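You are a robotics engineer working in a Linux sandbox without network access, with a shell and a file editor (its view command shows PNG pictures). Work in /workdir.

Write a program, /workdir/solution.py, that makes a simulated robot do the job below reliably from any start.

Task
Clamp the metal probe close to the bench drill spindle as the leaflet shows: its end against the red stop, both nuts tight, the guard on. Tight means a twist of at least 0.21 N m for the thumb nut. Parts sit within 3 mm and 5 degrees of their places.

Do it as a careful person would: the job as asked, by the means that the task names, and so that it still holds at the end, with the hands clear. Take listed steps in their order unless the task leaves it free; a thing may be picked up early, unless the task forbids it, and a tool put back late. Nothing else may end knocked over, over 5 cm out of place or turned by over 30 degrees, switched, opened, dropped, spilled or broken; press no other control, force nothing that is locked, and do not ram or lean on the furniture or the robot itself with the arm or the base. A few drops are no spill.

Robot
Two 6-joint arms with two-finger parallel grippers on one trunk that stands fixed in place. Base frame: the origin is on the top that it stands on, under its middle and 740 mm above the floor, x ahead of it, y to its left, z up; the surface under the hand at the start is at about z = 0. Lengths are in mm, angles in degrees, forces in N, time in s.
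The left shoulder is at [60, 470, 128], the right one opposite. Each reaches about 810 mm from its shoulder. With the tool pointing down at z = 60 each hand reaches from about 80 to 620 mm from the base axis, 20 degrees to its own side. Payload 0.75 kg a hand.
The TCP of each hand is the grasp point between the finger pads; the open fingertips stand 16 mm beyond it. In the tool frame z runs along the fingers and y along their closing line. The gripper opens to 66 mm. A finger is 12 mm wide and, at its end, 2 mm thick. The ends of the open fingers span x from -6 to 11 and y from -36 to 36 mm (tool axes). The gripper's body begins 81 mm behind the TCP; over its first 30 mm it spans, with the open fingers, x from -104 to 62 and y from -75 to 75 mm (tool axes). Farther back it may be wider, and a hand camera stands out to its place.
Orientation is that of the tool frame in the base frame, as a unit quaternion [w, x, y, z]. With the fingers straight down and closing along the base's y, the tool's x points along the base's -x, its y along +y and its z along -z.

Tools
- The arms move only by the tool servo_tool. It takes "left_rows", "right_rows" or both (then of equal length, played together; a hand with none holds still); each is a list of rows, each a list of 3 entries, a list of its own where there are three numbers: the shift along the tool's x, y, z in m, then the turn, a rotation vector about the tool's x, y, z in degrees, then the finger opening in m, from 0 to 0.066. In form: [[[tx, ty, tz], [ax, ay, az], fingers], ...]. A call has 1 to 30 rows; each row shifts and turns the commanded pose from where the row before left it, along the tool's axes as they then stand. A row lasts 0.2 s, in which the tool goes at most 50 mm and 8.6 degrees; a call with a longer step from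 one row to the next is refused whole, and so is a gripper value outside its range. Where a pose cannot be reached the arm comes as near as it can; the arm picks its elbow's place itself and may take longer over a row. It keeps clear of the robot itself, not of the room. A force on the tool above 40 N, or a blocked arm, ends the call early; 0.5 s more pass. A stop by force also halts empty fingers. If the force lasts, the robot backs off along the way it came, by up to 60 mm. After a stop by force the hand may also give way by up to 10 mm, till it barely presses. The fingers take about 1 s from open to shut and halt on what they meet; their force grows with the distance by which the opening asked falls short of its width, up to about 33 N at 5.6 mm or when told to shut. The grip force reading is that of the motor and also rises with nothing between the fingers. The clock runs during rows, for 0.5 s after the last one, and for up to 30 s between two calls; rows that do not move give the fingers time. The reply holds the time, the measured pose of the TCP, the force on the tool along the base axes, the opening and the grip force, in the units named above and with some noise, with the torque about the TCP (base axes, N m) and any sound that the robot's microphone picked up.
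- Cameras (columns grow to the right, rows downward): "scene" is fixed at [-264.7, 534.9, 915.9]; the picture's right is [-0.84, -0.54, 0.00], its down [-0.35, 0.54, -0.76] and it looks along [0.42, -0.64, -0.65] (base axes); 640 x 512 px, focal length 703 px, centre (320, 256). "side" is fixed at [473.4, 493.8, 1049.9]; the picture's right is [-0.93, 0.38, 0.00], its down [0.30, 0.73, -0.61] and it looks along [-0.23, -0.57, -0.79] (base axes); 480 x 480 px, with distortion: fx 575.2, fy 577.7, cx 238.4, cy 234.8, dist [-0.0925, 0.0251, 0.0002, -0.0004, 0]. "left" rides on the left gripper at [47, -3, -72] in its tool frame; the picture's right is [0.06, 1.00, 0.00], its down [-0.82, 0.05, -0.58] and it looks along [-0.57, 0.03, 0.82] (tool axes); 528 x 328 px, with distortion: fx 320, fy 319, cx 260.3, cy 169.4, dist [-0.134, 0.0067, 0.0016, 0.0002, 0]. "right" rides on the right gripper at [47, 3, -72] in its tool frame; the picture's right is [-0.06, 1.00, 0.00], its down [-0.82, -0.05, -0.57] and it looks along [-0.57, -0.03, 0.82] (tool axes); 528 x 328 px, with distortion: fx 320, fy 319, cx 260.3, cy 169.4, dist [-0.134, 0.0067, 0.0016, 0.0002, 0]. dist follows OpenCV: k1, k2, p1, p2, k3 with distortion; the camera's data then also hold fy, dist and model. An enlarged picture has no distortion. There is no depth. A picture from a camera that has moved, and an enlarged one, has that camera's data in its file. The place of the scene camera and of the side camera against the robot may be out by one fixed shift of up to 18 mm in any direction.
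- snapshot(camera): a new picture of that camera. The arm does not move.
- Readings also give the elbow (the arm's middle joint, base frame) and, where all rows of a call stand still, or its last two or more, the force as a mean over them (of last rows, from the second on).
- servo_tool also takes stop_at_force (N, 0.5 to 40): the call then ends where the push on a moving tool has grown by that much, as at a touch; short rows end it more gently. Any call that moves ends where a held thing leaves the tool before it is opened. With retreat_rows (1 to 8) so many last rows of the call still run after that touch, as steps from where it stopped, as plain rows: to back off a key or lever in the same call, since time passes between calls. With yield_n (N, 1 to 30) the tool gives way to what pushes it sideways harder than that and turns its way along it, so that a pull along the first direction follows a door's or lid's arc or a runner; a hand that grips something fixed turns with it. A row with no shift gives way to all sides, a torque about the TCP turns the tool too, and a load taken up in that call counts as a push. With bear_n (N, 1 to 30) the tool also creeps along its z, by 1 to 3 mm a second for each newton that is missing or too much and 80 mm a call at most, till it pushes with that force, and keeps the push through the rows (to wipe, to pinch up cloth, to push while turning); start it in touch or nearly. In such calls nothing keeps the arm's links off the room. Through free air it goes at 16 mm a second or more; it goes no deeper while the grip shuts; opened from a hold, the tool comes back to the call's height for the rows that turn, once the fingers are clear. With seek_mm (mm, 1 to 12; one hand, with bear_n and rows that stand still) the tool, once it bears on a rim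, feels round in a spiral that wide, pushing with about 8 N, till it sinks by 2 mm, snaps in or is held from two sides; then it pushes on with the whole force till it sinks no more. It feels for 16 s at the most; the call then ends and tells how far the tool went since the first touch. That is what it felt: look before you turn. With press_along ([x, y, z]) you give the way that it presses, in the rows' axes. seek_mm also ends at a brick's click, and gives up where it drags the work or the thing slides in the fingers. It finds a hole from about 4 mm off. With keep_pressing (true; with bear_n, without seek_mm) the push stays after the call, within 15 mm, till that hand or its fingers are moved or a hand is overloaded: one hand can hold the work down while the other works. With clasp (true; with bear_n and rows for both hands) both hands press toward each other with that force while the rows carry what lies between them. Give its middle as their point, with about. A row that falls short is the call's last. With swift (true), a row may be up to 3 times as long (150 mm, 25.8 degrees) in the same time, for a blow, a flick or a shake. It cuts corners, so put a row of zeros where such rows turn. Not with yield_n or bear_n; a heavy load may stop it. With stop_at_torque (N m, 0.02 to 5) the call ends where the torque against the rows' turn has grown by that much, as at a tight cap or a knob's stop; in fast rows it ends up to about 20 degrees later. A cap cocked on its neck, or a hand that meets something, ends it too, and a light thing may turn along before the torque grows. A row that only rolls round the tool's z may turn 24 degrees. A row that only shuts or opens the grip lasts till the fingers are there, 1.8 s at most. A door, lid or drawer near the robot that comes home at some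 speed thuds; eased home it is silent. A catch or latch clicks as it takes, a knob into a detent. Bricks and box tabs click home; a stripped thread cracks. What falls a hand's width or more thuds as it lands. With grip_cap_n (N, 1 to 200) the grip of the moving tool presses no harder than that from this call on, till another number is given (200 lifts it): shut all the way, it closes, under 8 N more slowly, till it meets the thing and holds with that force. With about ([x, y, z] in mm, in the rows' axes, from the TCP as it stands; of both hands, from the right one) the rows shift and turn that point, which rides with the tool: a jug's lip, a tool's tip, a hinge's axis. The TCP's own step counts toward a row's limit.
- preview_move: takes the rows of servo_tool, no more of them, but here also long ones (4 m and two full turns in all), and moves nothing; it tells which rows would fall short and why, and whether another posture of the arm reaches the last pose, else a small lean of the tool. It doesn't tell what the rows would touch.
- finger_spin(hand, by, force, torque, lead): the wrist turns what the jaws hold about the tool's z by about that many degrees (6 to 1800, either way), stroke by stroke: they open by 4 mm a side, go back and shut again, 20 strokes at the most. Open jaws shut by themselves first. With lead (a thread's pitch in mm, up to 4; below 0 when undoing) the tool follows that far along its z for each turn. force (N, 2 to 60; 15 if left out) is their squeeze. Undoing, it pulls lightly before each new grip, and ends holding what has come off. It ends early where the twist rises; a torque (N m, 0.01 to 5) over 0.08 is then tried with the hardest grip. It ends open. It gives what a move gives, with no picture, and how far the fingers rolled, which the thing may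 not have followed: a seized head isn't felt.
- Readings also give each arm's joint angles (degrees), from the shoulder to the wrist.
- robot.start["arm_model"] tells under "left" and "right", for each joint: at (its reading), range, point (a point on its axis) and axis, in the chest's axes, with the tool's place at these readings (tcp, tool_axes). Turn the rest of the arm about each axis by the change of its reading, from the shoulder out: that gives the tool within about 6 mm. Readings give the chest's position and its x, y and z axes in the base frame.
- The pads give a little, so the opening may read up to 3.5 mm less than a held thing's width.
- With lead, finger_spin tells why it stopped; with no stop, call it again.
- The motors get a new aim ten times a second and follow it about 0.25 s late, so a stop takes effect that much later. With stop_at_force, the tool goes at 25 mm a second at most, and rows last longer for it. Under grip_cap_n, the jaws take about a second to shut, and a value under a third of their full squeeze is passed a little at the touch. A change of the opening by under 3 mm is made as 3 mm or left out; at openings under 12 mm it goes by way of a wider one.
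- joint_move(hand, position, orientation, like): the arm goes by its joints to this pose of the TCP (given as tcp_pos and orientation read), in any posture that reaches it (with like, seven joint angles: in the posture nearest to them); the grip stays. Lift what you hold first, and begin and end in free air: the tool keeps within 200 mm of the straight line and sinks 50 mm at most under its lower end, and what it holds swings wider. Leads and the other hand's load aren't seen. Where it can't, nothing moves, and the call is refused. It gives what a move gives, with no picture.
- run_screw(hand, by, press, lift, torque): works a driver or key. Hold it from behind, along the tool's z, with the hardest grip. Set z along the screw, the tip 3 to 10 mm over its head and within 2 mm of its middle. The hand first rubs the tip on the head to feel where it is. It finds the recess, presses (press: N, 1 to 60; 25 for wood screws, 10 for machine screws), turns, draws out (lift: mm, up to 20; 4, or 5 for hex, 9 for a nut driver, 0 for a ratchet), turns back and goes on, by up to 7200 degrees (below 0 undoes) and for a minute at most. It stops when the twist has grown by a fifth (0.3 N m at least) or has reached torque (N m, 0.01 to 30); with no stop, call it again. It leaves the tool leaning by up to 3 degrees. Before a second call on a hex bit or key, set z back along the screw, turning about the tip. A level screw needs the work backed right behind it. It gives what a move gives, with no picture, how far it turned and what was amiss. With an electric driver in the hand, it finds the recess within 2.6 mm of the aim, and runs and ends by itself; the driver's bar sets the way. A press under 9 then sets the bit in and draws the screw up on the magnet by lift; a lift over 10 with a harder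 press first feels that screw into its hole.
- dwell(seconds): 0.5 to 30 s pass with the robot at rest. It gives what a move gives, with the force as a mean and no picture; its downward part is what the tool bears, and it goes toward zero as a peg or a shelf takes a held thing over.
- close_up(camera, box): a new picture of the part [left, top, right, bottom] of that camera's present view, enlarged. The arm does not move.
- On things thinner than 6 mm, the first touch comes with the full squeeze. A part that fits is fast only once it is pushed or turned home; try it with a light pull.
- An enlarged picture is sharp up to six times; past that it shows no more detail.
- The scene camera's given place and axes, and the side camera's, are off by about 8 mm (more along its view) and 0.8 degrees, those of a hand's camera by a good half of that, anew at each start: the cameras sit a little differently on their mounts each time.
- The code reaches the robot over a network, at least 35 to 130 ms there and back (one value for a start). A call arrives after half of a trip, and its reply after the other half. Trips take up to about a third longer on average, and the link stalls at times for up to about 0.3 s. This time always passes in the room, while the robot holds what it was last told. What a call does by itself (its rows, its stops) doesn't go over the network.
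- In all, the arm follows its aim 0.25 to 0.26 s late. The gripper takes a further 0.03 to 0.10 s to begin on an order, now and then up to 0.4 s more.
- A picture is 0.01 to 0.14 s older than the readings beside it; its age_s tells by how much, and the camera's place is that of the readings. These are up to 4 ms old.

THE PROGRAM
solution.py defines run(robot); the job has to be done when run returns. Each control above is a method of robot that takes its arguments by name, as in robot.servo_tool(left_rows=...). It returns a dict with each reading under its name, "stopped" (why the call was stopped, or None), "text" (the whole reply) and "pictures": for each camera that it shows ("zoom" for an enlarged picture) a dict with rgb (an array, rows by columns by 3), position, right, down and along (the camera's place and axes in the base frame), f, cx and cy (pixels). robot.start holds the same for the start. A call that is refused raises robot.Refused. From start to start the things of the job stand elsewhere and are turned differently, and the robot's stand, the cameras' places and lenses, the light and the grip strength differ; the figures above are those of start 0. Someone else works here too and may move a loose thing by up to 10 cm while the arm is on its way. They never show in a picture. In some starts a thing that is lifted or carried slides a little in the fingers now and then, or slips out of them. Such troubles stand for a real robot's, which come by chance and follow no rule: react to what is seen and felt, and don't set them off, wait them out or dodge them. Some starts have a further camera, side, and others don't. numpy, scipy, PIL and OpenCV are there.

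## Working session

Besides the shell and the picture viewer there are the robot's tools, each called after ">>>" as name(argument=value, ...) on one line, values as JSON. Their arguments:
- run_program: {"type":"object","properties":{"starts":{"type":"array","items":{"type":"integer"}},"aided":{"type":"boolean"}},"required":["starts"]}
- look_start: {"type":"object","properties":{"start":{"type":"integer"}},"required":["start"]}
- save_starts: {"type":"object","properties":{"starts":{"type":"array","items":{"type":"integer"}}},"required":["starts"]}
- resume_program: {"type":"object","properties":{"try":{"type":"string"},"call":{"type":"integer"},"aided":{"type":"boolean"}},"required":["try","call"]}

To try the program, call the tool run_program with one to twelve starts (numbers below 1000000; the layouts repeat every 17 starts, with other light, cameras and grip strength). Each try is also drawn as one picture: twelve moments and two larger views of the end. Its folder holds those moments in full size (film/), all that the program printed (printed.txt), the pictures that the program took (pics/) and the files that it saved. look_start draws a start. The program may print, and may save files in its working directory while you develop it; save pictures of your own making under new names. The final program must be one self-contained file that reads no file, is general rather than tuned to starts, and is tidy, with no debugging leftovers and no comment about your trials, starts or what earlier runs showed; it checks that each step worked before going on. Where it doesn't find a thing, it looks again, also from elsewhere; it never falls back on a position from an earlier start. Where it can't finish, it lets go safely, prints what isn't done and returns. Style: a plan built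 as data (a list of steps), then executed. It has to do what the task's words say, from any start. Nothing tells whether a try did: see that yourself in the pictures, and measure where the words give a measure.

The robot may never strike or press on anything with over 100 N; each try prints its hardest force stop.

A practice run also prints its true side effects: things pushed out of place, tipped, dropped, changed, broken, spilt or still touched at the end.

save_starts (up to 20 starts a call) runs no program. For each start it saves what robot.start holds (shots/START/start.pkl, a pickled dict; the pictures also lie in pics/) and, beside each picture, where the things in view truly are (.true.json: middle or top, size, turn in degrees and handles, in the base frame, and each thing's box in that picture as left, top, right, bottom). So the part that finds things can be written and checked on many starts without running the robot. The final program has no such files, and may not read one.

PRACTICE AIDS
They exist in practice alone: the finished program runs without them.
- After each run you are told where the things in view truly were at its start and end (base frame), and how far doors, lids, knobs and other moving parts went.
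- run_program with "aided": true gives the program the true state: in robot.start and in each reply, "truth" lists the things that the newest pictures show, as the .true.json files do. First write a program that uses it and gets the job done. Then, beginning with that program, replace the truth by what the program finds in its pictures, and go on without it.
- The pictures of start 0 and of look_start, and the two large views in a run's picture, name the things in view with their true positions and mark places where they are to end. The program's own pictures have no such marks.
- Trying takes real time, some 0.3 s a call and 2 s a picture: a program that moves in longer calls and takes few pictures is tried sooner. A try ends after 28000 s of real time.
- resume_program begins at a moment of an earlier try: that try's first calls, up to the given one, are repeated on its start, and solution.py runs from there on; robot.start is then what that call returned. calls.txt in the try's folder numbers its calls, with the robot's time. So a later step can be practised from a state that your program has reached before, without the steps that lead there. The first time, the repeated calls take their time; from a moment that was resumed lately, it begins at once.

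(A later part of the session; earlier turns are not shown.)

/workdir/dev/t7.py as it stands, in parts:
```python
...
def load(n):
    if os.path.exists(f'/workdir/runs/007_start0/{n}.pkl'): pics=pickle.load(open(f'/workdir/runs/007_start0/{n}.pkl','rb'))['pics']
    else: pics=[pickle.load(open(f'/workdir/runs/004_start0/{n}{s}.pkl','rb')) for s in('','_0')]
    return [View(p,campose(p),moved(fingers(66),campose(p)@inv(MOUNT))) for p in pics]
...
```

View /workdir/pics/m.png

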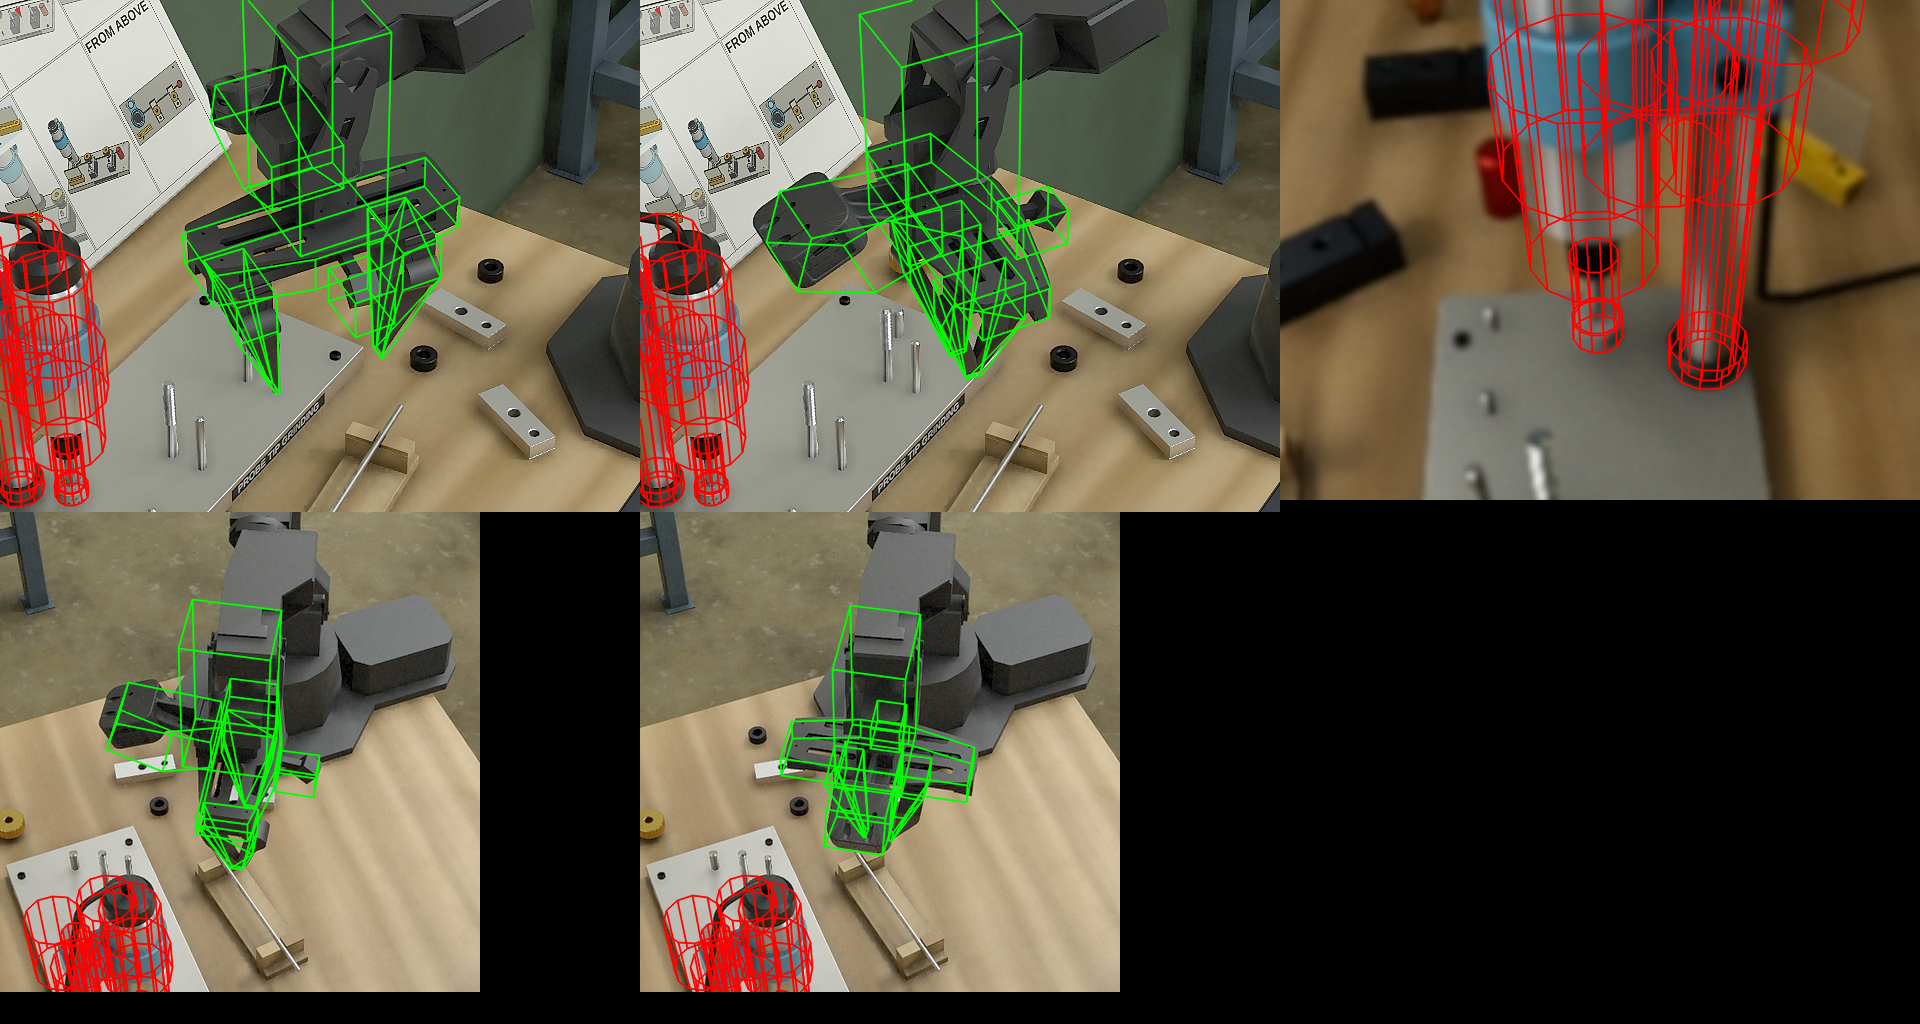

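View /workdir/pics/m2.png

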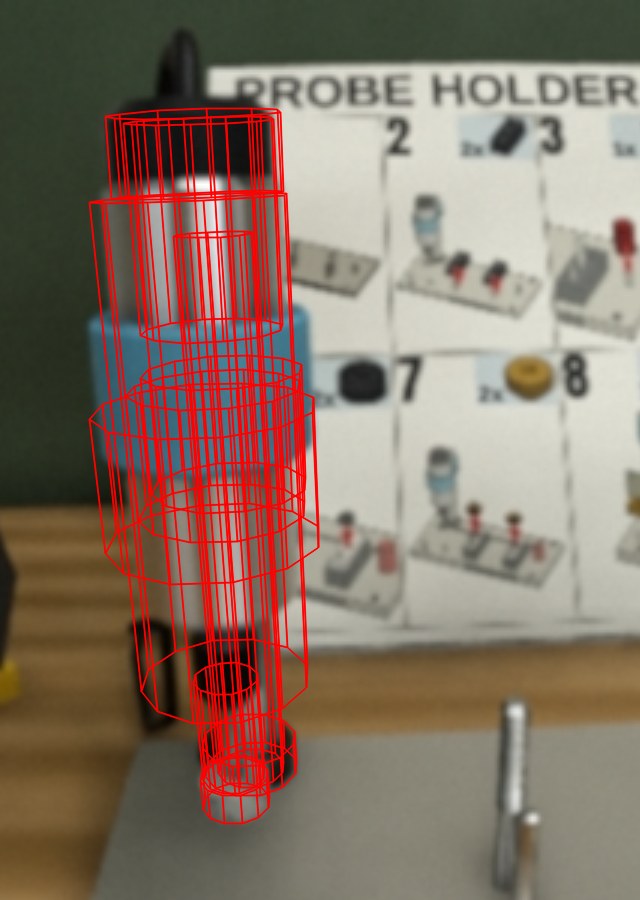

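```bash
cd /workdir; ls; ls src dev runs; cat src/10_geom.py src/20_shape.py
```

```text
dev
ov.py
pics
runs
shots
solution.py
src
start0
dev:
base.py
cal.py
e1.py
e2.py
e3.py
e4.py
e5.py
lib.py
m1.py
mont.py
pp.pkl
pp2.pkl
pp3.pkl
show.py
t1.py
t2.py
t3.py
t4.py
t5.py
t6.py
t7.py
t8.py
t9.py

runs:
002_start0
003_start0
004_start0
005_start0
006_start0
007_start0

src:
10_geom.py
20_shape.py
30_models.py
40_view.py
50_kin.py
import itertools

import cv2
import numpy as np
from scipy import ndimage
from scipy.optimize import least_squares
from scipy.spatial import ConvexHull
from scipy.spatial.transform import Rotation

# --------------------------------------------------------------------------- geometry
# Lengths are in mm, angles in degrees, poses are 4 x 4 matrices.

EX, EY, EZ = np.eye(3)


def unit(v):
    v = np.asarray(v, float)
    return v / np.maximum(np.linalg.norm(v, axis=-1, keepdims=True), 1e-12)


def shift(x=0.0, y=0.0, z=0.0):
    pose = np.eye(4)
    pose[:3, 3] = x, y, z
    return pose


def turn(x=0.0, y=0.0, z=0.0):
    """The pose that turns by this rotation vector."""
    pose = np.eye(4)
    pose[:3, :3] = cv2.Rodrigues(np.radians([float(x), float(y), float(z)]))[0]
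    return pose


def twist(v):
    """The pose of six numbers: a shift and a rotation vector."""
    return shift(*v[:3]) @ turn(*v[3:])


def untwist(pose):
    return np.r_[pose[:3, 3], Rotation.from_matrix(pose[:3, :3]).as_rotvec(degrees=True)]


def inv(pose):
    out = np.eye(4)
    out[:3, :3] = pose[:3, :3].T
    out[:3, 3] = -pose[:3, :3].T @ pose[:3, 3]
    return out


def carry(pose, points):
    return np.asarray(points, float) @ pose[:3, :3].T + pose[:3, 3]


def frame(axes, origin):
    """The pose with these axes (columns), made exactly square."""
    u, _, vt = np.linalg.svd(np.asarray(axes, float))
    pose = shift(*origin)
    pose[:3, :3] = u @ vt
    return pose


def heading(pose):
    return float(np.degrees(np.arctan2(pose[1, 0] - pose[0, 1], pose[0, 0] + pose[1, 1])))


def angle_between(a, b):
    return float(np.degrees(np.arccos(np.clip(unit(a) @ unit(b), -1, 1))))


def tilt(pose):
    return angle_between(pose[:3, 2], EZ)


def wrap(angle, period=360.0):
    return (angle + period / 2) % period - period / 2


def align(a, b):
    """The smallest turn that takes the direction a to the direction b."""
    return turn(*unit(np.cross(a, b)) * angle_between(a, b))


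def between(a, b, share):
    """The pose so far along the straight way from a to b."""
    return a @ twist(untwist(inv(a) @ b) * share)


# --------------------------------------------------------------------------- shapes


def hull(points):
    """A convex body as the planes that bound it."""
    return np.unique(np.round(ConvexHull(np.asarray(points, float)).equations, 5), axis=0)


def corners(low, high):
    return np.array(list(itertools.product(*zip(low, high))), float)


def ring(count):
    a = (np.arange(count) + 0.5) * 2 * np.pi / count
    return np.c_[np.cos(a), np.sin(a), np.zeros(count)]


def moved(bodies, pose):
    back = inv(pose)
    return [planes @ back for planes in bodies]


def hidden(points, eye, bodies, margin=-0.7):
    """Which points lie behind one of the bodies, grown by margin, as seen from the eye."""
    out = np.zeros(len(points), bool)
    for planes in bodies:
        start = planes[:, :3] @ eye + planes[:, 3] - margin
        slope = (points - eye) @ planes[:, :3].T
        slope[np.abs(slope) < 1e-9] = 1e-9
        cut = -start / slope
        enter = np.where(slope < 0, cut, 0.0).max(axis=1)
        leave = np.where(slope > 0, cut, 1.0).min(axis=1)
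        out |= np.maximum(enter, 0.0) < np.minimum(leave, 1.0)
    return out


class Shape:
    """A rigid thing as a camera sees it: points along its edges, and the bodies that hide them.

    An edge counts where it is the thing's outline; a crease also where both its faces show.
    """

    def __init__(self, step=1.5):
        self.step = step
        self.edges = np.zeros((0, 14))
        self.barrels = []
        self.bodies = []
        self.points = np.zeros((0, 3))

    def _add(self, points, along, face_a, face_b, crease, weight):
        n = len(points)
        columns = [np.broadcast_to(unit(v), (n, 3)) for v in (along, face_a, face_b)]
        rows = np.c_[(points, *columns, np.full(n, float(crease)), np.full(n, weight))]
        self.edges = np.vstack([self.edges, rows])

    def body(self, points):
        self.bodies.append(hull(points))
        self.points = np.vstack([self.points, points])
        return self

    def line(self, a, b, face_a, face_b, crease=True, weight=1.0, step=None):
        a, b = np.array(a, float), np.array(b, float)
        n = max(2, int(np.linalg.norm(b - a) / (step or self.step)))
        share = (np.arange(n)[:, None] + 1) / (n + 1)
        self._add(a + share * (b - a), b - a, face_a, face_b, crease, weight)
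        return self

    def hole(self, centre, radius, chamfer=0.6, up=1.0):
        """The two rims of a chamfered hole in a level face."""
        out = ring(max(16, int(6.3 * radius / self.step)))
        face, slope, along = up * EZ, up * EZ - out, np.cross(EZ, out)
        self._add(np.array(centre) + (radius + chamfer) * out, along, face, face, True, 1.0)
        self._add(np.array(centre) + radius * out - chamfer * face, along, slope, -out, True, 1.0)
        return self

    def box(self, low, high, crease=True, weight=1.0, step=None):
        ends = np.array([low, high], float)
        for k in range(3):
            i, j = (k + 1) % 3, (k + 2) % 3
            for side_i, side_j in itertools.product((0, 1), (0, 1)):
                a = np.zeros(3)
                a[i], a[j], a[k] = ends[side_i, i], ends[side_j, j], ends[0, k]
                b = a + np.eye(3)[k] * (ends[1, k] - ends[0, k])
                self.line(a, b, np.eye(3)[i] * (2 * side_i - 1), np.eye(3)[j] * (2 * side_j - 1),
                          crease, weight, step)
        return self.body(corners(low, high))

    def lathe(self, centre, profile, creases=(), weight=1.0):
        """A convex turned body; the profile holds (radius, height) from the bottom up."""
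        centre = np.array([*centre, 0.0])
        path = np.array([(0, profile[0][1]), *profile, (0, profile[-1][1])], float)
        normals = unit(np.diff(path, axis=0)[:, ::-1] * [1, -1])
        for k, (radius, z) in enumerate(profile):
            out = ring(max(16, int(6.3 * radius / self.step)))
            faces = [n[0] * out + n[1] * EZ for n in normals[k:k + 2]]
            self._add(centre + radius * out + z * EZ, np.cross(EZ, out), *faces, k in creases, weight)
        for (r0, z0), (r1, z1) in zip(profile, profile[1:]):
            if r0 == r1 and z1 - z0 > 2 * self.step:
                heights = np.arange(z0 + self.step, z1 - self.step / 2, self.step)
                self.barrels.append((centre, r0, heights, weight))
        return self.body(np.vstack([centre + r * ring(12) + z * EZ for r, z in profile]))

    def outline(self, eye):
        """Points, directions and weights of the edges that face an eye in the shape's frame."""
        sight = unit(eye - self.edges[:, :3])
        a = np.einsum('ij,ij->i', sight, self.edges[:, 6:9])
        b = np.einsum('ij,ij->i', sight, self.edges[:, 9:12])
        keep = ((a > 0) != (b > 0)) | ((np.minimum(a, b) > 0.1) & (self.edges[:, 12] > 0))
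        parts = [self.edges[keep][:, [0, 1, 2, 3, 4, 5, 13]]]
        for centre, radius, heights, weight in self.barrels:
            way = (eye - centre) * [1, 1, 0]
            sine = radius / max(np.linalg.norm(way), 1e-9)
            if sine < 0.7:
                for side in (-1, 1):
                    out = sine * unit(way) + side * np.sqrt(1 - sine ** 2) * np.cross(EZ, unit(way))
                    points = centre + radius * out + heights[:, None] * EZ
                    parts.append(np.c_[points, np.tile([0, 0, 1, weight], (len(heights), 1))])
        rows = np.vstack(parts)
        rows = rows[~hidden(rows[:, :3], eye, self.bodies)]
        return rows[:, :3], rows[:, 3:6], rows[:, 6]
```

```bash
cd /workdir; cat src/30_models.py src/40_view.py
```

```text
# --------------------------------------------------------------------------- the kit and the hand
# The plate's frame lies in the middle of its top, with y toward the drill and x toward the column.
# A part's frame lies on its underside, in the axis of the hole that finds its pin first.

PLATE_HALF = np.array([65.0, 138.0])
PLATE_HEIGHT = 14.0
STUD_X, STUD_YS, STUD_HEIGHT = -16.0, (18.0, -68.0), 62.0
GUIDE_X, GUIDE_HEIGHT = -39.0, 44.0
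PROBE_X, PROBE_HALF, PROBE_RADIUS = 3.0, 90.0, 2.0
STOP_Y, STOP_RADIUS, STOP_PIN_HEIGHT = -109.4, 11.0, 22.0
GUARD_X, GUARD_Y, GUARD_PIN_HEIGHT = -41.0, 96.0, 12.0
SPINDLE, COLUMN = (3.0, 96.0), (47.0, 96.0)
SCREWS = ((54.0, -118.0), (-54.0, -118.0), (-54.0, 111.0))

# Upright cylinders as (x, y, radius, foot, top).
DRILL = [(*SPINDLE, 10, 19, 29), (*SPINDLE, 9, 29, 62), (*SPINDLE, 23.5, 62, 192), (*SPINDLE, 28.5, 104, 140),
         (*COLUMN, 16, 0, 12), (*COLUMN, 11.5, 0, 180), (*COLUMN, 24, 104, 140), (25, 96, 24, 104, 140),
         (20, 96, 22, 192, 212), (62, 100, 22, 150, 212)]
PINS = ([(STUD_X, y, 3.8, 0, STUD_HEIGHT) for y in STUD_YS] + [(GUIDE_X, y, 3.0, 0, GUIDE_HEIGHT) for y in STUD_YS]
        + [(PROBE_X, STOP_Y, 4.0, 0, STOP_PIN_HEIGHT)]
        + [(GUARD_X, GUARD_Y + y, 2.5, 0, GUARD_PIN_HEIGHT) for y in (-22, 22)])


def cylinder(x, y, radius, foot, top):
    return np.vstack([[x, y, z] + radius * ring(12) for z in (foot, top)])


def plate_shape():
    shape = Shape(1.2)
    for axis, side in itertools.product((0, 1), (-1, 1)):
        out, along = side * np.eye(3)[axis], np.eye(3)[1 - axis] * PLATE_HALF[1 - axis]
        middle = out * (PLATE_HALF[axis] - 0.2)
        shape.line(middle - along - 0.4 * out, middle + along - 0.4 * out, EZ, EZ + out, False, 1.5, 3.0)
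        shape.line(middle - along - 0.4 * EZ, middle + along - 0.4 * EZ, out, EZ + out, True, 1.0, 3.0)
    shape.body(corners((*-PLATE_HALF, -PLATE_HEIGHT), (*PLATE_HALF, 0)))
    for x, y, radius, _, top in PINS:
        cone = 2.3 if top == STUD_HEIGHT else 1.2
        shape.lathe((x, y), [(radius, 0), (radius, top - cone), (radius - 1.15, top)], (1, 2), 0.25)
    for screw in SCREWS:
        shape.lathe(screw, [(3.85, 0), (3.85, 2.5), (3.35, 3)], weight=2.0)
    shape.lathe(COLUMN, [(15.9, 0), (15.9, 11), (15, 12)], weight=0.5)
    shape.lathe(SPINDLE, [(10, 19.2), (10, 28.3)], weight=0.5)
    for body in DRILL[1:4] + DRILL[5:8]:
        shape.body(cylinder(*body))
    return shape


def cradle_shape():
    shape = Shape(1.5)
    profile = [(-35, 0), (33, 0), (33, 24), (22.5, 24), (19, 20.5), (15.5, 24), (-35, 24)]
    sides = list(zip(profile, profile[1:] + profile[:1]))
    normals = [(b[1] - a[1], 0, a[0] - b[0]) for a, b in sides]
    for k, (a, b) in enumerate(sides):
        for y in (-14, 14):
            shape.line((a[0], y, a[1]), (b[0], y, b[1]), normals[k], y * EY)
        shape.line((a[0], -14, a[1]), (a[0], 14, a[1]), normals[k], normals[k - 1])
    for z, up in ((24, 1), (0, -1)):
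        shape.hole((0, 0, z), 4.25, up=up).hole((-23, 0, z), 3.35, up=up)
    for low, high in ((-35, 15.5), (22.5, 33)):
        shape.body(corners((low, -14, 0), (high, 14, 24)))
    return shape.body(corners((-35, -14, 0), (33, 14, 20.5)))


def strap_shape():
    shape = Shape(1.3).box((-32.6, -10, 0), (27.8, 10, 9.5))
    for z, up in ((9.5, 1), (0, -1)):
        shape.hole((0, 0, z), 4.2, up=up).hole((-23, 0, z), 3.3, up=up)
    return shape


def collar_shape():
    shape = Shape(0.8).lathe((0, 0), [(8.9, 0), (9.5, 0.6), (9.5, 8.4), (8.9, 9)], (0, 1, 2, 3))
    return shape.hole((0, 0, 9), 4.5, 1.0).hole((0, 0, 0), 4.5, 1.0, -1)


def nut_shape():
    shape = Shape(1.0).lathe((0, 0), [(9, 0), (9, 7)], (0,))
    shape.lathe((0, 0), [(14, 7), (14.8, 7.8), (14.8, 18.2), (14, 19)], (0, 3))
    return shape.hole((0, 0, 19), 4.1).hole((0, 0, 0), 4.1, up=-1)


def stop_shape():
    return Shape(1.0).lathe((0, 0), [(11, 0), (11, 34.5), (9.5, 36)], (0, 1, 2)).hole((0, 0, 0), 4.2, up=-1)


def guard_shape():
    shape = Shape(1.3).box((-1.3, -30.5, 21), (1.3, 30.5, 58), crease=False)
    shape.bodies.clear()  # the pane is clear
    shape.box((-8, -31, 0), (8, 31, 13.6)).body(corners((-3.4, -16, 13), (3.4, 16, 19)))
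    return shape.hole((0, -22, 13.6), 2.7, 0.3).hole((0, 22, 13.6), 2.7, 0.3)


def probe_shape():
    """The probe lies along its own z."""
    return Shape(2.5).lathe((0, 0), [(PROBE_RADIUS, -PROBE_HALF), (PROBE_RADIUS, PROBE_HALF)], (0, 1), 1.0)


PLATE = plate_shape()

TIP = np.array([3.5, 0.0, 16.0])  # the middle of the fingertips, in the tool's frame
FULL_OPENING = 66.0
FINGER = np.array([(-1.5, 0, 16), (8.5, 0, 16), (-1.5, 2.2, 16), (8.5, 2.2, 16), (-23, 6, -45), (21, 6, -45),
                   (-23, 16, -45), (21, 30, -45), (-23, 6, -72), (21, 6, -72), (-23, 30, -72), (21, 30, -72)], float)
HAND_BODY = [
    np.array([(x, y, z) for z in (-97, -76) for x, y in ((-22, -75), (-22, 75), (18, -75), (18, 75), (30, -20), (30, 20))]),
    corners((30, -12, -88), (62, 12, -64)),  # the hand camera
    np.array([(x, y, z) for y in (-22, 22) for x, z in ((-60, -82), (-104, -100), (-94, -132), (-20, -125), (-20, -95))]),
    corners((-42, -26, -225), (24, 26, -97))]  # the wrist


def finger_points(opening):
    return [(FINGER + [0, opening / 2, 0]) * [1, side, 1] for side in (-1, 1)]


def finger_shape(opening):
    shape = Shape(1.0)
    toward_camera = (1, 0, -1)
    for side in (-1, 1):
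        for a, b in (((8.4, 0, 16), (-1.4, 0, 16)), ((8.4, 2.2, 15.9), (14.2, 15.1, -12.9)),
                     ((-1.4, 0, 16), (-15.25, 3.95, -22.9))):
            a, b = ((np.array(p) + [0, opening / 2, 0]) * [1, side, 1] for p in (a, b))
            shape.line(a, b, toward_camera, toward_camera)
    return shape


# --------------------------------------------------------------------------- seeing


class View:
    """A picture with its lens, its camera's pose, and the bodies that stand in its way."""

    def __init__(self, picture, pose, blockers=()):
        self.picture = picture
        self.rgb = np.asarray(picture['rgb'], np.float32)
        self.smooth = cv2.GaussianBlur(self.rgb, (0, 0), 0.7)
        self.size = np.array(self.rgb.shape[1::-1])
        self.focal = np.array([picture['f'], picture.get('fy', picture['f'])], float)
        self.centre = np.array([picture['cx'], picture['cy']], float) - 0.5
        self.dist = np.array(picture.get('dist', np.zeros(5)), float)
        self.pose = pose
        self.blockers = list(blockers)

    @property
    def eye(self):
        return self.pose[:3, 3]

    def project(self, points):
        """The pixels of points; what lies far outside the picture stays outside."""
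        local = (np.asarray(points, float) - self.eye) @ self.pose[:3, :3]
        depth = np.maximum(local[..., 2], 1e-3)
        x, y = local[..., 0] / depth, local[..., 1] / depth
        r2 = np.minimum(x * x + y * y, 1.8)
        k1, k2, p1, p2, k3 = self.dist
        gain = 1 + r2 * (k1 + r2 * (k2 + r2 * k3))
        bent = np.stack([x * gain + 2 * p1 * x * y + p2 * (r2 + 2 * x * x),
                         y * gain + 2 * p2 * x * y + p1 * (r2 + 2 * y * y)], axis=-1)
        return np.clip(bent, -50, 50) * self.focal + self.centre

    def inside(self, pixels, margin=2.0):
        return np.all((pixels > margin) & (pixels < self.size - 1 - margin), axis=-1)

    def shows(self, points, blockers=()):
        points = np.asarray(points, float)
        return self.inside(self.project(points)) & ~hidden(points, self.eye, [*self.blockers, *blockers], 0.0)

    def sample(self, pixels):
        pixels = np.asarray(pixels, np.float32)
        grid = pixels.reshape(len(pixels), -1, 2)
        colours = cv2.remap(self.smooth, grid, None, cv2.INTER_CUBIC, borderMode=cv2.BORDER_REPLICATE)
        return colours.reshape(*pixels.shape[:-1], 3)


class Edges:
    """The edges that a view shows near those of a shape at a supposed pose."""

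    STEP = 0.5
    CHOICES = 4

    def __init__(self, view, shape, pose, reach, blockers=()):
        self.view = view
        points, along, weight = shape.outline(carry(inv(pose), view.eye))
        keep = view.shows(carry(pose, points), blockers)
        self.points, along, self.weight = points[keep], along[keep], weight[keep]
        if not keep.any():
            return
        placed = carry(pose, self.points)
        self.pixels = view.project(placed)
        self.scale = view.focal[0] / np.linalg.norm(placed - view.eye, axis=1)
        run = view.project(carry(pose, self.points + 0.05 * along)) - self.pixels
        self.weight = self.weight * np.clip(np.linalg.norm(run, axis=1) / (0.03 * self.scale), 0, 1)
        run = unit(run)
        self.normal = run[:, ::-1] * [1, -1]
        span = float(np.clip(reach * np.median(self.scale), 3.0, 70.0))
        offsets = np.arange(-span - 1, span + 1.01, self.STEP)
        rays = self.pixels[:, None] + offsets[None, :, None] * self.normal[:, None]
        profile = sum(view.sample(rays + k * run[:, None]) for k in (-1.5, 0, 1.5)) / 3
        slope = np.linalg.norm(ndimage.gaussian_filter1d(profile, 1.2, axis=1, order=1), axis=2) / self.STEP
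        level = ndimage.gaussian_filter1d(profile.mean(axis=2), 8, axis=1)
        contrast = slope / (level + 40) * view.inside(rays, 0.5)
        middle = slope[:, 1:-1]
        peaks = np.where((middle > slope[:, :-2]) & (middle >= slope[:, 2:]), contrast[:, 1:-1], 0.0)
        near = np.exp(-0.5 * (offsets[1:-1] / span) ** 2)
        best = np.argsort(-peaks * near, axis=1)[:, :self.CHOICES]
        rows = np.arange(len(best))[:, None]
        left, top, right = (slope[rows, best + k] for k in range(3))
        fine = 0.5 * (left - right) / np.minimum(left - 2 * top + right, -1e-6)
        self.offsets = offsets[best + 1] + self.STEP * np.clip(fine, -1, 1)
        strength = np.maximum(peaks[rows, best] - 0.008, 0.0)
        self.strength = strength / (strength + 0.04)

    def position(self, pose):
        """How far across its edge each point has gone at this pose, in pixels."""
        return np.einsum('ij,ij->i', self.view.project(carry(pose, self.points)) - self.pixels, self.normal)

    def match(self, pose, blur):
        """Each point's miss, in pixels, and the trust in it, with so many mm allowed."""
        miss = self.offsets - self.position(pose)[:, None]
        width = np.maximum(blur * self.scale, 0.7)[:, None]
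        trust = self.strength * np.exp(-0.5 * (miss / width) ** 2)
        rows, best = np.arange(len(miss)), trust.argmax(axis=1)
        return miss[rows, best], trust[rows, best] * self.weight


class Fit:
    """A fitted pose, how well the edges bear it out (0 to 1), and what they tell of it."""

    def __init__(self, pose, score=0.0, support=0.0, information=np.zeros((6, 6))):
        self.pose, self.score, self.support, self.information = pose, score, support, information


def fit_shape(shape, views, guess, doubt, reach=4.0, blockers=(), start=None):
    """Fit a shape to the edges in the views. Doubt is that of the guess, along and about its axes."""
    doubt = np.asarray(doubt, float)
    prior = np.diag(doubt ** -2.0) if doubt.ndim == 1 else np.linalg.inv(doubt)
    nudges = [twist(0.01 * v) for v in np.eye(6)]
    pose = guess if start is None else start
    reaches = [reach / 2 ** k for k in range(8) if k == 0 or reach / 2 ** k > 0.35]
    for span in [reach, *reaches]:
        found = [Edges(view, shape, pose, 2 * span, blockers) for view in views]
        found = [edges for edges in found if len(edges.points)]
        if not found:
            return Fit(pose)
        slopes = [np.stack([edges.position(pose @ n) / 0.01 for n in nudges], axis=1) for edges in found]
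        for blur in (span, 0.8 * span, 0.6 * span, 0.5 * span):
            information, pull = np.zeros((6, 6)), np.zeros(6)
            for edges, slope in zip(found, slopes):
                miss, trust = edges.match(pose, blur)
                trust = trust / (1.0 + (edges.scale * max(0.25, blur)) ** 2)
                information += slope.T @ (slope * trust[:, None])
                pull += slope.T @ (miss * trust)
            pose = pose @ twist(np.linalg.solve(information + prior, pull - prior @ untwist(inv(guess) @ pose)))
    support = sum(edges.match(pose, 0.3)[1].sum() for edges in found)
    return Fit(pose, support / max(sum(edges.weight.sum() for edges in found), 1e-9), support, information)
```

```bash
cd /workdir; cat src/50_kin.py dev/lib.py dev/base.py dev/e5.py
```

```text
# --------------------------------------------------------------------------- arm kinematics

DOWN = turn(y=180)  # fingers down, closing along y, the camera looking along x
ALONG_FOREARM = turn(y=90)


class Chain:
    """The six joints of an arm, and how its true joint angles differ from those read."""

    GRAVITY = 9.81e-3
    # The links that the joints carry: the joint, the mass in kg, and where it lies in the joint's frame.
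    MASSES = ((1, 0.79, (21, 0, 226)), (2, 0.32, (106, 0, 0)), (3, 0.41, (251, 7, 0)),
              (4, 0.12, (47, 0, 10)), (5, 0.84, (100, 0, 18)))
    AXES = (EZ, EY, EY, EX, EY, EX)

    def __init__(self, model, chest):
        points = np.array(model['point'], float)
        self.shoulder = points[1] + chest
        self.upper = np.linalg.norm(points[3] - points[1])
        self.fore = np.linalg.norm(points[5] - points[3])
        self.hand = np.linalg.norm(np.array(model['tcp']) - points[5])
        rise = (points[3] - points[1])[2] / self.upper
        reach = np.sign((points[3] - points[1])[:2] @ (points[5] - points[1])[:2])
        self.crook = reach * np.degrees(np.arccos(rise)) - model['at'][1]
        self.limits = np.array([model['range'][k] for k in (0, 1, 3, 4, 5, 6)], float)

    def links(self, q):
        """The frame of each joint, and last the tool's."""
        elbow = self.upper * np.array([np.sin(np.radians(self.crook)), 0, np.cos(np.radians(self.crook))])
        steps = (shift(*self.shoulder) @ turn(z=q[0]), turn(y=q[1]), shift(*elbow) @ turn(y=q[2] - 90),
                 turn(x=q[3]), shift(self.fore) @ turn(y=q[4]), turn(x=q[5]), shift(self.hand) @ ALONG_FOREARM)
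        return list(itertools.accumulate(steps, np.matmul))

    def joints(self, pose):
        """The joint angles for a pose of the tool, or None where the arm is too short."""
        x, y, z = pose[:3, 3] - self.hand * pose[:3, 2] - self.shoulder
        out = np.hypot(x, y)
        far = np.hypot(out, z)
        a, b = self.upper, self.fore
        if not abs(a - b) + 50 < far < a + b:
            return None
        upper = np.degrees(np.arctan2(out, z) - np.arccos((a * a + far * far - b * b) / (2 * a * far)))
        bend = np.degrees(np.arccos((far * far - a * a - b * b) / (2 * a * b)))
        q = [np.degrees(np.arctan2(y, x)), upper - self.crook, bend + self.crook]
        m = inv(turn(z=q[0]) @ turn(y=q[1] + q[2] - 90)) @ pose @ inv(ALONG_FOREARM)
        wrist = np.arctan2(m[1, 0], -m[2, 0]), np.arccos(np.clip(m[0, 0], -1, 1)), np.arctan2(m[0, 1], m[0, 2])
        return np.r_[q, np.degrees(wrist)]

    def slack(self, pose):
        """How many degrees the pose keeps from the joints' ends and from a stretched elbow or wrist."""
        q = self.joints(pose)
        if q is None:
            return -90.0
        return min(np.min(q - self.limits[:, 0]), np.min(self.limits[:, 1] - q), q[2] - self.crook - 12, q[4] - 12)

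    def torques(self, q):
        """The torque of the arm's own weight on each joint, in N m."""
        links = self.links(q)
        out = np.zeros(6)
        for joint, mass, place in self.MASSES:
            centre = carry(links[joint], place)
            for k in range(1, joint + 1):
                axis, arm = links[k][:3, :3] @ self.AXES[k], centre - links[k][:3, 3]
                out[k] += mass * self.GRAVITY * (axis[1] * arm[0] - axis[0] * arm[1])
        return out


import glob,os,sys,pickle,json
_here='/workdir/dev'
for _f in sorted(glob.glob(_here+'/../src/[0-9]*.py')): exec(compile(open(_f).read(),_f,'exec'))
from PIL import Image
np.set_printoptions(precision=2, suppress=True, linewidth=200)
def campose(p): return frame(np.array([p['right'],p['down'],p['along']]).T,p['position'])
def toolpose(r,h='right'):
    q=r[h+'_orientation']; return frame(Rotation.from_quat([*q[1:],q[0]]).as_matrix(),r[h+'_tcp_pos'])
def overlay(view,items,k=2,rot=True,blockers=(),gain=1.0):
    im=cv2.resize(np.clip(255*(view.rgb/255)**(1/gain),0,255).astype(np.uint8),None,fx=k,fy=k,interpolation=cv2.INTER_CUBIC)
    for shape,pose in items:
        e=Edges(view,shape,pose,1.0,blockers)
        if not len(e.points): continue
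        m,t=e.match(pose,0.3)
        for p,tt,w in zip(e.pixels,t,e.weight):
            c=(0,255,0) if tt>0.3*w else (255,0,255)
            cv2.circle(im,tuple(int(round(x*16)) for x in ((p+.5)*k-.5)),12,c,-1,cv2.LINE_AA,4)
    return im[::-1,::-1] if rot else im
def mont(ims,nc,out='/workdir/pics/m.png'):
    ims=list(ims); h=max(i.shape[0] for i in ims); w=max(i.shape[1] for i in ims)
    M=np.zeros((h*((len(ims)+nc-1)//nc),w*nc,3),np.uint8)
    for k,i in enumerate(ims): M[k//nc*h:k//nc*h+i.shape[0],k%nc*w:k%nc*w+i.shape[1]]=i
    Image.fromarray(M).save(out)
import numpy as np, pickle, time
from PIL import Image
from scipy.spatial.transform import Rotation as Rot
np.set_printoptions(precision=2, suppress=True, linewidth=200)
def q2R(q): return Rot.from_quat([q[1],q[2],q[3],q[0]]).as_matrix()
def R2q(R):
    q=Rot.from_matrix(R).as_quat(); return [float(q[3]),float(q[0]),float(q[1]),float(q[2])]
def Rz(a): return Rot.from_euler('z',a,degrees=True).as_matrix()
def Ry(a): return Rot.from_euler('y',a,degrees=True).as_matrix()
def Rx(a): return Rot.from_euler('x',a,degrees=True).as_matrix()
DOWN=np.diag([-1.,1,-1])
class Arm:
    def __init__(s,robot,hand='right'):
        s.r=robot; s.h=hand; s.last=robot.start; s.p,s.R=s.pose(); s.g=s.last[hand+'_gripper_width']; s.log=[]
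    def pose(s): return np.array(s.last[s.h+'_tcp_pos'],float), q2R(s.last[s.h+'_orientation'])
    def rows(s,p,R,g=None,v=30,w=7,hold=0):
        if g is None: g=s.g
        p=np.array(p,float)
        rv=Rot.from_matrix(s.R.T@R).as_rotvec()
        n=int(max(1,np.ceil(np.linalg.norm(p-s.p)/v),np.ceil(np.degrees(np.linalg.norm(rv))/w)))
        out=[]; Rc=s.R
        for i in range(n):
            out.append([list(map(float,Rc.T@(p-s.p)/n/1000)),list(map(float,np.degrees(rv)/n)),g/1000])
            Rc=Rc@Rot.from_rotvec(rv/n).as_matrix()
        out+=[[[0,0,0],[0,0,0],g/1000]]*hold
        s.p,s.R,s.g=p,R,g
        return out
    def go(s,p,R,g=None,v=30,w=7,hold=0,**kw):
        rows=s.rows(p,R,g,v,w,hold)
        for i in range(0,len(rows),30):
            s.last=s.r.servo_tool(**{s.h+'_rows':rows[i:i+30]},**kw)
        pm,Rm=s.pose()
        print('go',s.p,'err',pm-s.p,np.degrees(Rot.from_matrix(Rm@s.R.T).as_rotvec()),'F',s.last[s.h+'_ft_force'],'J',s.last[s.h+'_joint angles'],'t',s.last['clock'],s.last['stopped'], list(s.last.get('pictures',{})))
        return s.last
def save(pic,name,rot=False):
    a=pic['rgb']
    Image.fromarray(a[::-1,::-1] if rot else a).save(name+'.png')
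    pickle.dump(dict(pic),open(name+'.pkl','wb'))
def proj(pic,P):
    P=np.atleast_2d(np.array(P,float))-pic['position']
    z=P@pic['along']; x=P@pic['right']/z; y=P@pic['down']/z
    d=pic.get('dist')
    if d is not None:
        r2=x*x+y*y; k=1+d[0]*r2+d[1]*r2*r2
        x,y=x*k+2*d[2]*x*y+d[3]*(r2+2*x*x), y*k+d[2]*(r2+2*y*y)+2*d[3]*x*y
    return np.c_[pic['cx']+pic['f']*x, pic['cy']+pic.get('fy',pic['f'])*y]
def look(robot,name,P=None,halfs=(),cam='right'):
    r=robot.snapshot(camera=cam); pic=r['pictures'][cam]; save(pic,name,True)
    for j,h in enumerate(halfs):
        u,v=proj(pic,P)[0]
        r=robot.close_up(camera=cam,box=[int(u-h),int(v-h*.62),int(u+h),int(v+h*.62)]); save(r['pictures']['zoom'],f'{name}_{j}',True)
    return pic
def shot(robot,a,name,h):
    r=robot.snapshot(camera='right'); pics=[dict(r['pictures']['right'])]
    u,v=264,85
    pics.append(dict(robot.close_up(camera='right',box=[int(u-h*1.61),int(max(0,v-h)),int(u+h*1.61),int(v+h)])['pictures']['zoom']))
    pickle.dump(dict(pics=pics,read={k:v for k,v in a.last.items() if k not in('pictures','text')},cmd=(a.p,a.R)),open(name+'.pkl','wb'))
def run(robot):
    a=Arm(robot)
    def over(name,P,d,R,h,off=(-8,18,4)):
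        P=np.array(P,float)+off
        cam=np.array([47,3,-72.]); al=np.array([-.57,-.03,.82]); dn=np.array([-.82,-.05,-.57])
        p=P-R@(cam+al*d-dn*d*.26)
        a.go([p[0],p[1],max(p[2],a.p[2])],R); a.go(p,R,hold=2); robot.dwell(seconds=2); shot(robot,a,name,h)
    over('nut0',[412,-483,10],150,DOWN,60)
    over('nut1',[412,-483,10],170,Ry(-45)@DOWN,60)
    a.go([300,-400,150],DOWN)
    over('collar0',[235,-481,5],140,DOWN,50)
    over('strap0',[225,-424,5],160,Rz(60)@DOWN,75)
    over('strap1',[225,-424,5],170,Rz(-10)@Ry(5)@DOWN,85)
    a.go([200,-350,170],Rz(50)@DOWN)
    over('rest0',[194,-215,14],230,Rz(60)@Ry(-15)@DOWN,85)
    over('rest1',[194,-215,14],300,Rz(0)@Ry(10)@DOWN,85)
    a.go([190,-200,170],Rz(50)@DOWN)
    over('cradle0',[206,-47,12],170,Rz(100)@Ry(-35)@DOWN,75)
    over('cradle1',[206,-47,12],190,Rz(30)@Ry(5)@DOWN,85)
    over('stop0',[287,-2,18],180,Rz(40)@Ry(-30)@DOWN,60)
    over('stop1',[287,-2,18],170,Rz(30)@DOWN,60)
    over('guard0',[438,17,29],260,Rz(20)@Ry(-35)@DOWN,70)
    a.go([230,-60,150],Rz(0)@DOWN)
    a.go([180,-200,150],Rz(0)@DOWN,28)
    # the gripper, seen from outside
    for k,(R,g) in enumerate([(Rz(-33)@DOWN,66),(Rz(-33)@DOWN,20),(Rz(57)@DOWN,20)]):
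        a.go([200,-200,150],R,g,hold=5); out=[]
        for cam in('scene','side'):
            u,v=proj(robot.start['pictures'][cam],[200,-210,230])[0]
            out.append(dict(robot.close_up(camera=cam,box=[int(u-100),int(v-90),int(u+100),int(v+90)])['pictures']['zoom']))
        pickle.dump(dict(pics=out,read={k:v for k,v in a.last.items() if k not in('pictures','text')}),open(f'hand{k}.pkl','wb'))
```

View /workdir/start0/pics/000_scene.png

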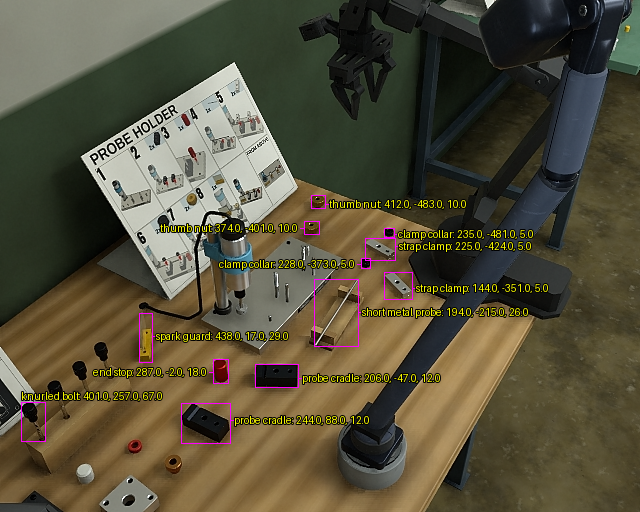

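```bash
cd /workdir; ls shots/0 shots/0/pics pics | head -80; python3 -c "
import json
d=json.load(open('shots/0/pics/'+[f for f in __import__('os').listdir('shots/0/pics') if f.endswith('scene.true.json')][0]))
print(json.dumps(d)[:6000])"
```

```text
pics:
m.png
m2.png
ov0.png
ov1.png
ov2.png

shots/0:
pics
start.pkl

shots/0/pics:
000_left.json
000_left.png
000_left.true.json
000_right.json
000_right.png
000_right.true.json
000_scene.json
000_scene.png
000_scene.true.json
000_side.json
000_side.png
000_side.true.json
{"time_s": 0.0, "things": [{"name": "probe cradle", "centre": [244.0, 88.0, 12.0], "size": [28.0, 68.0, 24.0], "yaw": -85.0, "tilt": 0, "foot_top_z": [0.0, 24.0], "box": [181, 403, 230, 443]}, {"name": "strap clamp", "centre": [144.0, -351.0, 5.0], "size": [20.0, 61.0, 12.0], "yaw": -117.0, "tilt": 2, "foot_top_z": [-1.0, 12.0], "box": [384, 272, 412, 299]}, {"name": "clamp collar", "centre": [228.0, -373.0, 5.0], "size": [19.0, 19.0, 9.0], "yaw": 74.0, "tilt": 0, "foot_top_z": [0.0, 9.0], "box": [361, 258, 370, 268]}, {"name": "probe cradle", "centre": [206.0, -47.0, 12.0], "size": [28.0, 68.0, 24.0], "yaw": -58.0, "tilt": 0, "foot_top_z": [0.0, 24.0], "box": [255, 364, 298, 387]}, {"name": "strap clamp", "centre": [225.0, -424.0, 5.0], "size": [20.0, 61.0, 12.0], "yaw": -101.0, "tilt": 2, "foot_top_z": [-1.0, 12.0], "box": [365, 238, 395, 260]}, {"name": "clamp collar", "centre": [235.0, -481.0, 5.0], "size": [19.0, 19.0, 9.0], "yaw": 109.0, "tilt": 0, "foot_top_z": [0.0, 9.0], "box": [384, 228, 394, 237]}, {"name": "end stop", "centre": [287.0, -2.0, 18.0], "size": [22.0, 22.0, 36.0], "yaw": 83.0, "tilt": 0, "foot_top_z": [0.0, 36.0], "box": [213, 359, 228, 383]}, {"name": "spark guard", "centre": [438.0, 17.0, 29.0], "size": [62.0, 16.0, 58.0], "yaw":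 -50.0, "tilt": 0, "foot_top_z": [0.0, 58.0], "box": [139, 313, 152, 362]}, {"name": "short metal probe", "centre": [194.0, -215.0, 26.0], "size": [180.0, 4.0, 4.0], "yaw": -83.0, "tilt": 0, "foot_top_z": [24.0, 28.0], "box": [314, 279, 358, 346]}, {"name": "thumb nut", "centre": [374.0, -401.0, 10.0], "size": [30.0, 30.0, 19.0], "yaw": 70.0, "tilt": 0, "foot_top_z": [0.0, 19.0], "box": [304, 221, 319, 234]}, {"name": "thumb nut", "centre": [412.0, -483.0, 10.0], "size": [30.0, 30.0, 19.0], "yaw": 56.0, "tilt": 0, "foot_top_z": [0.0, 19.0], "box": [311, 195, 325, 208]}, {"name": "cylinder barrel", "centre": [430.0, 485.0, 35.0], "size": [38.0, 38.0, 70.0], "yaw": -90.0, "tilt": 0, "foot_top_z": [0.0, 70.0]}, {"name": "rear head", "centre": [237.0, 479.0, 12.0], "size": [58.0, 73.0, 24.0], "yaw": -85.0, "tilt": 0, "foot_top_z": [0.0, 24.0]}, {"name": "return spring", "centre": [245.0, 560.0, 20.0], "size": [22.0, 21.0, 40.0], "yaw": -90.0, "tilt": 0, "foot_top_z": [0.0, 40.0]}, {"name": "knurled bolt", "centre": [401.0, 257.0, 67.0], "size": [18.0, 18.0, 122.0], "yaw": 90.0, "tilt": 1, "foot_top_z": [6.0, 128.0], "box": [21, 402, 45, 441]}, {"name": "piston", "centre": [420.0, 565.0, 56.0], "size": [31.0, 31.0, 112.0], "yaw": -90.0, "tilt": 0, "foot_top_z": [0.0, 112.0]}]}
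```

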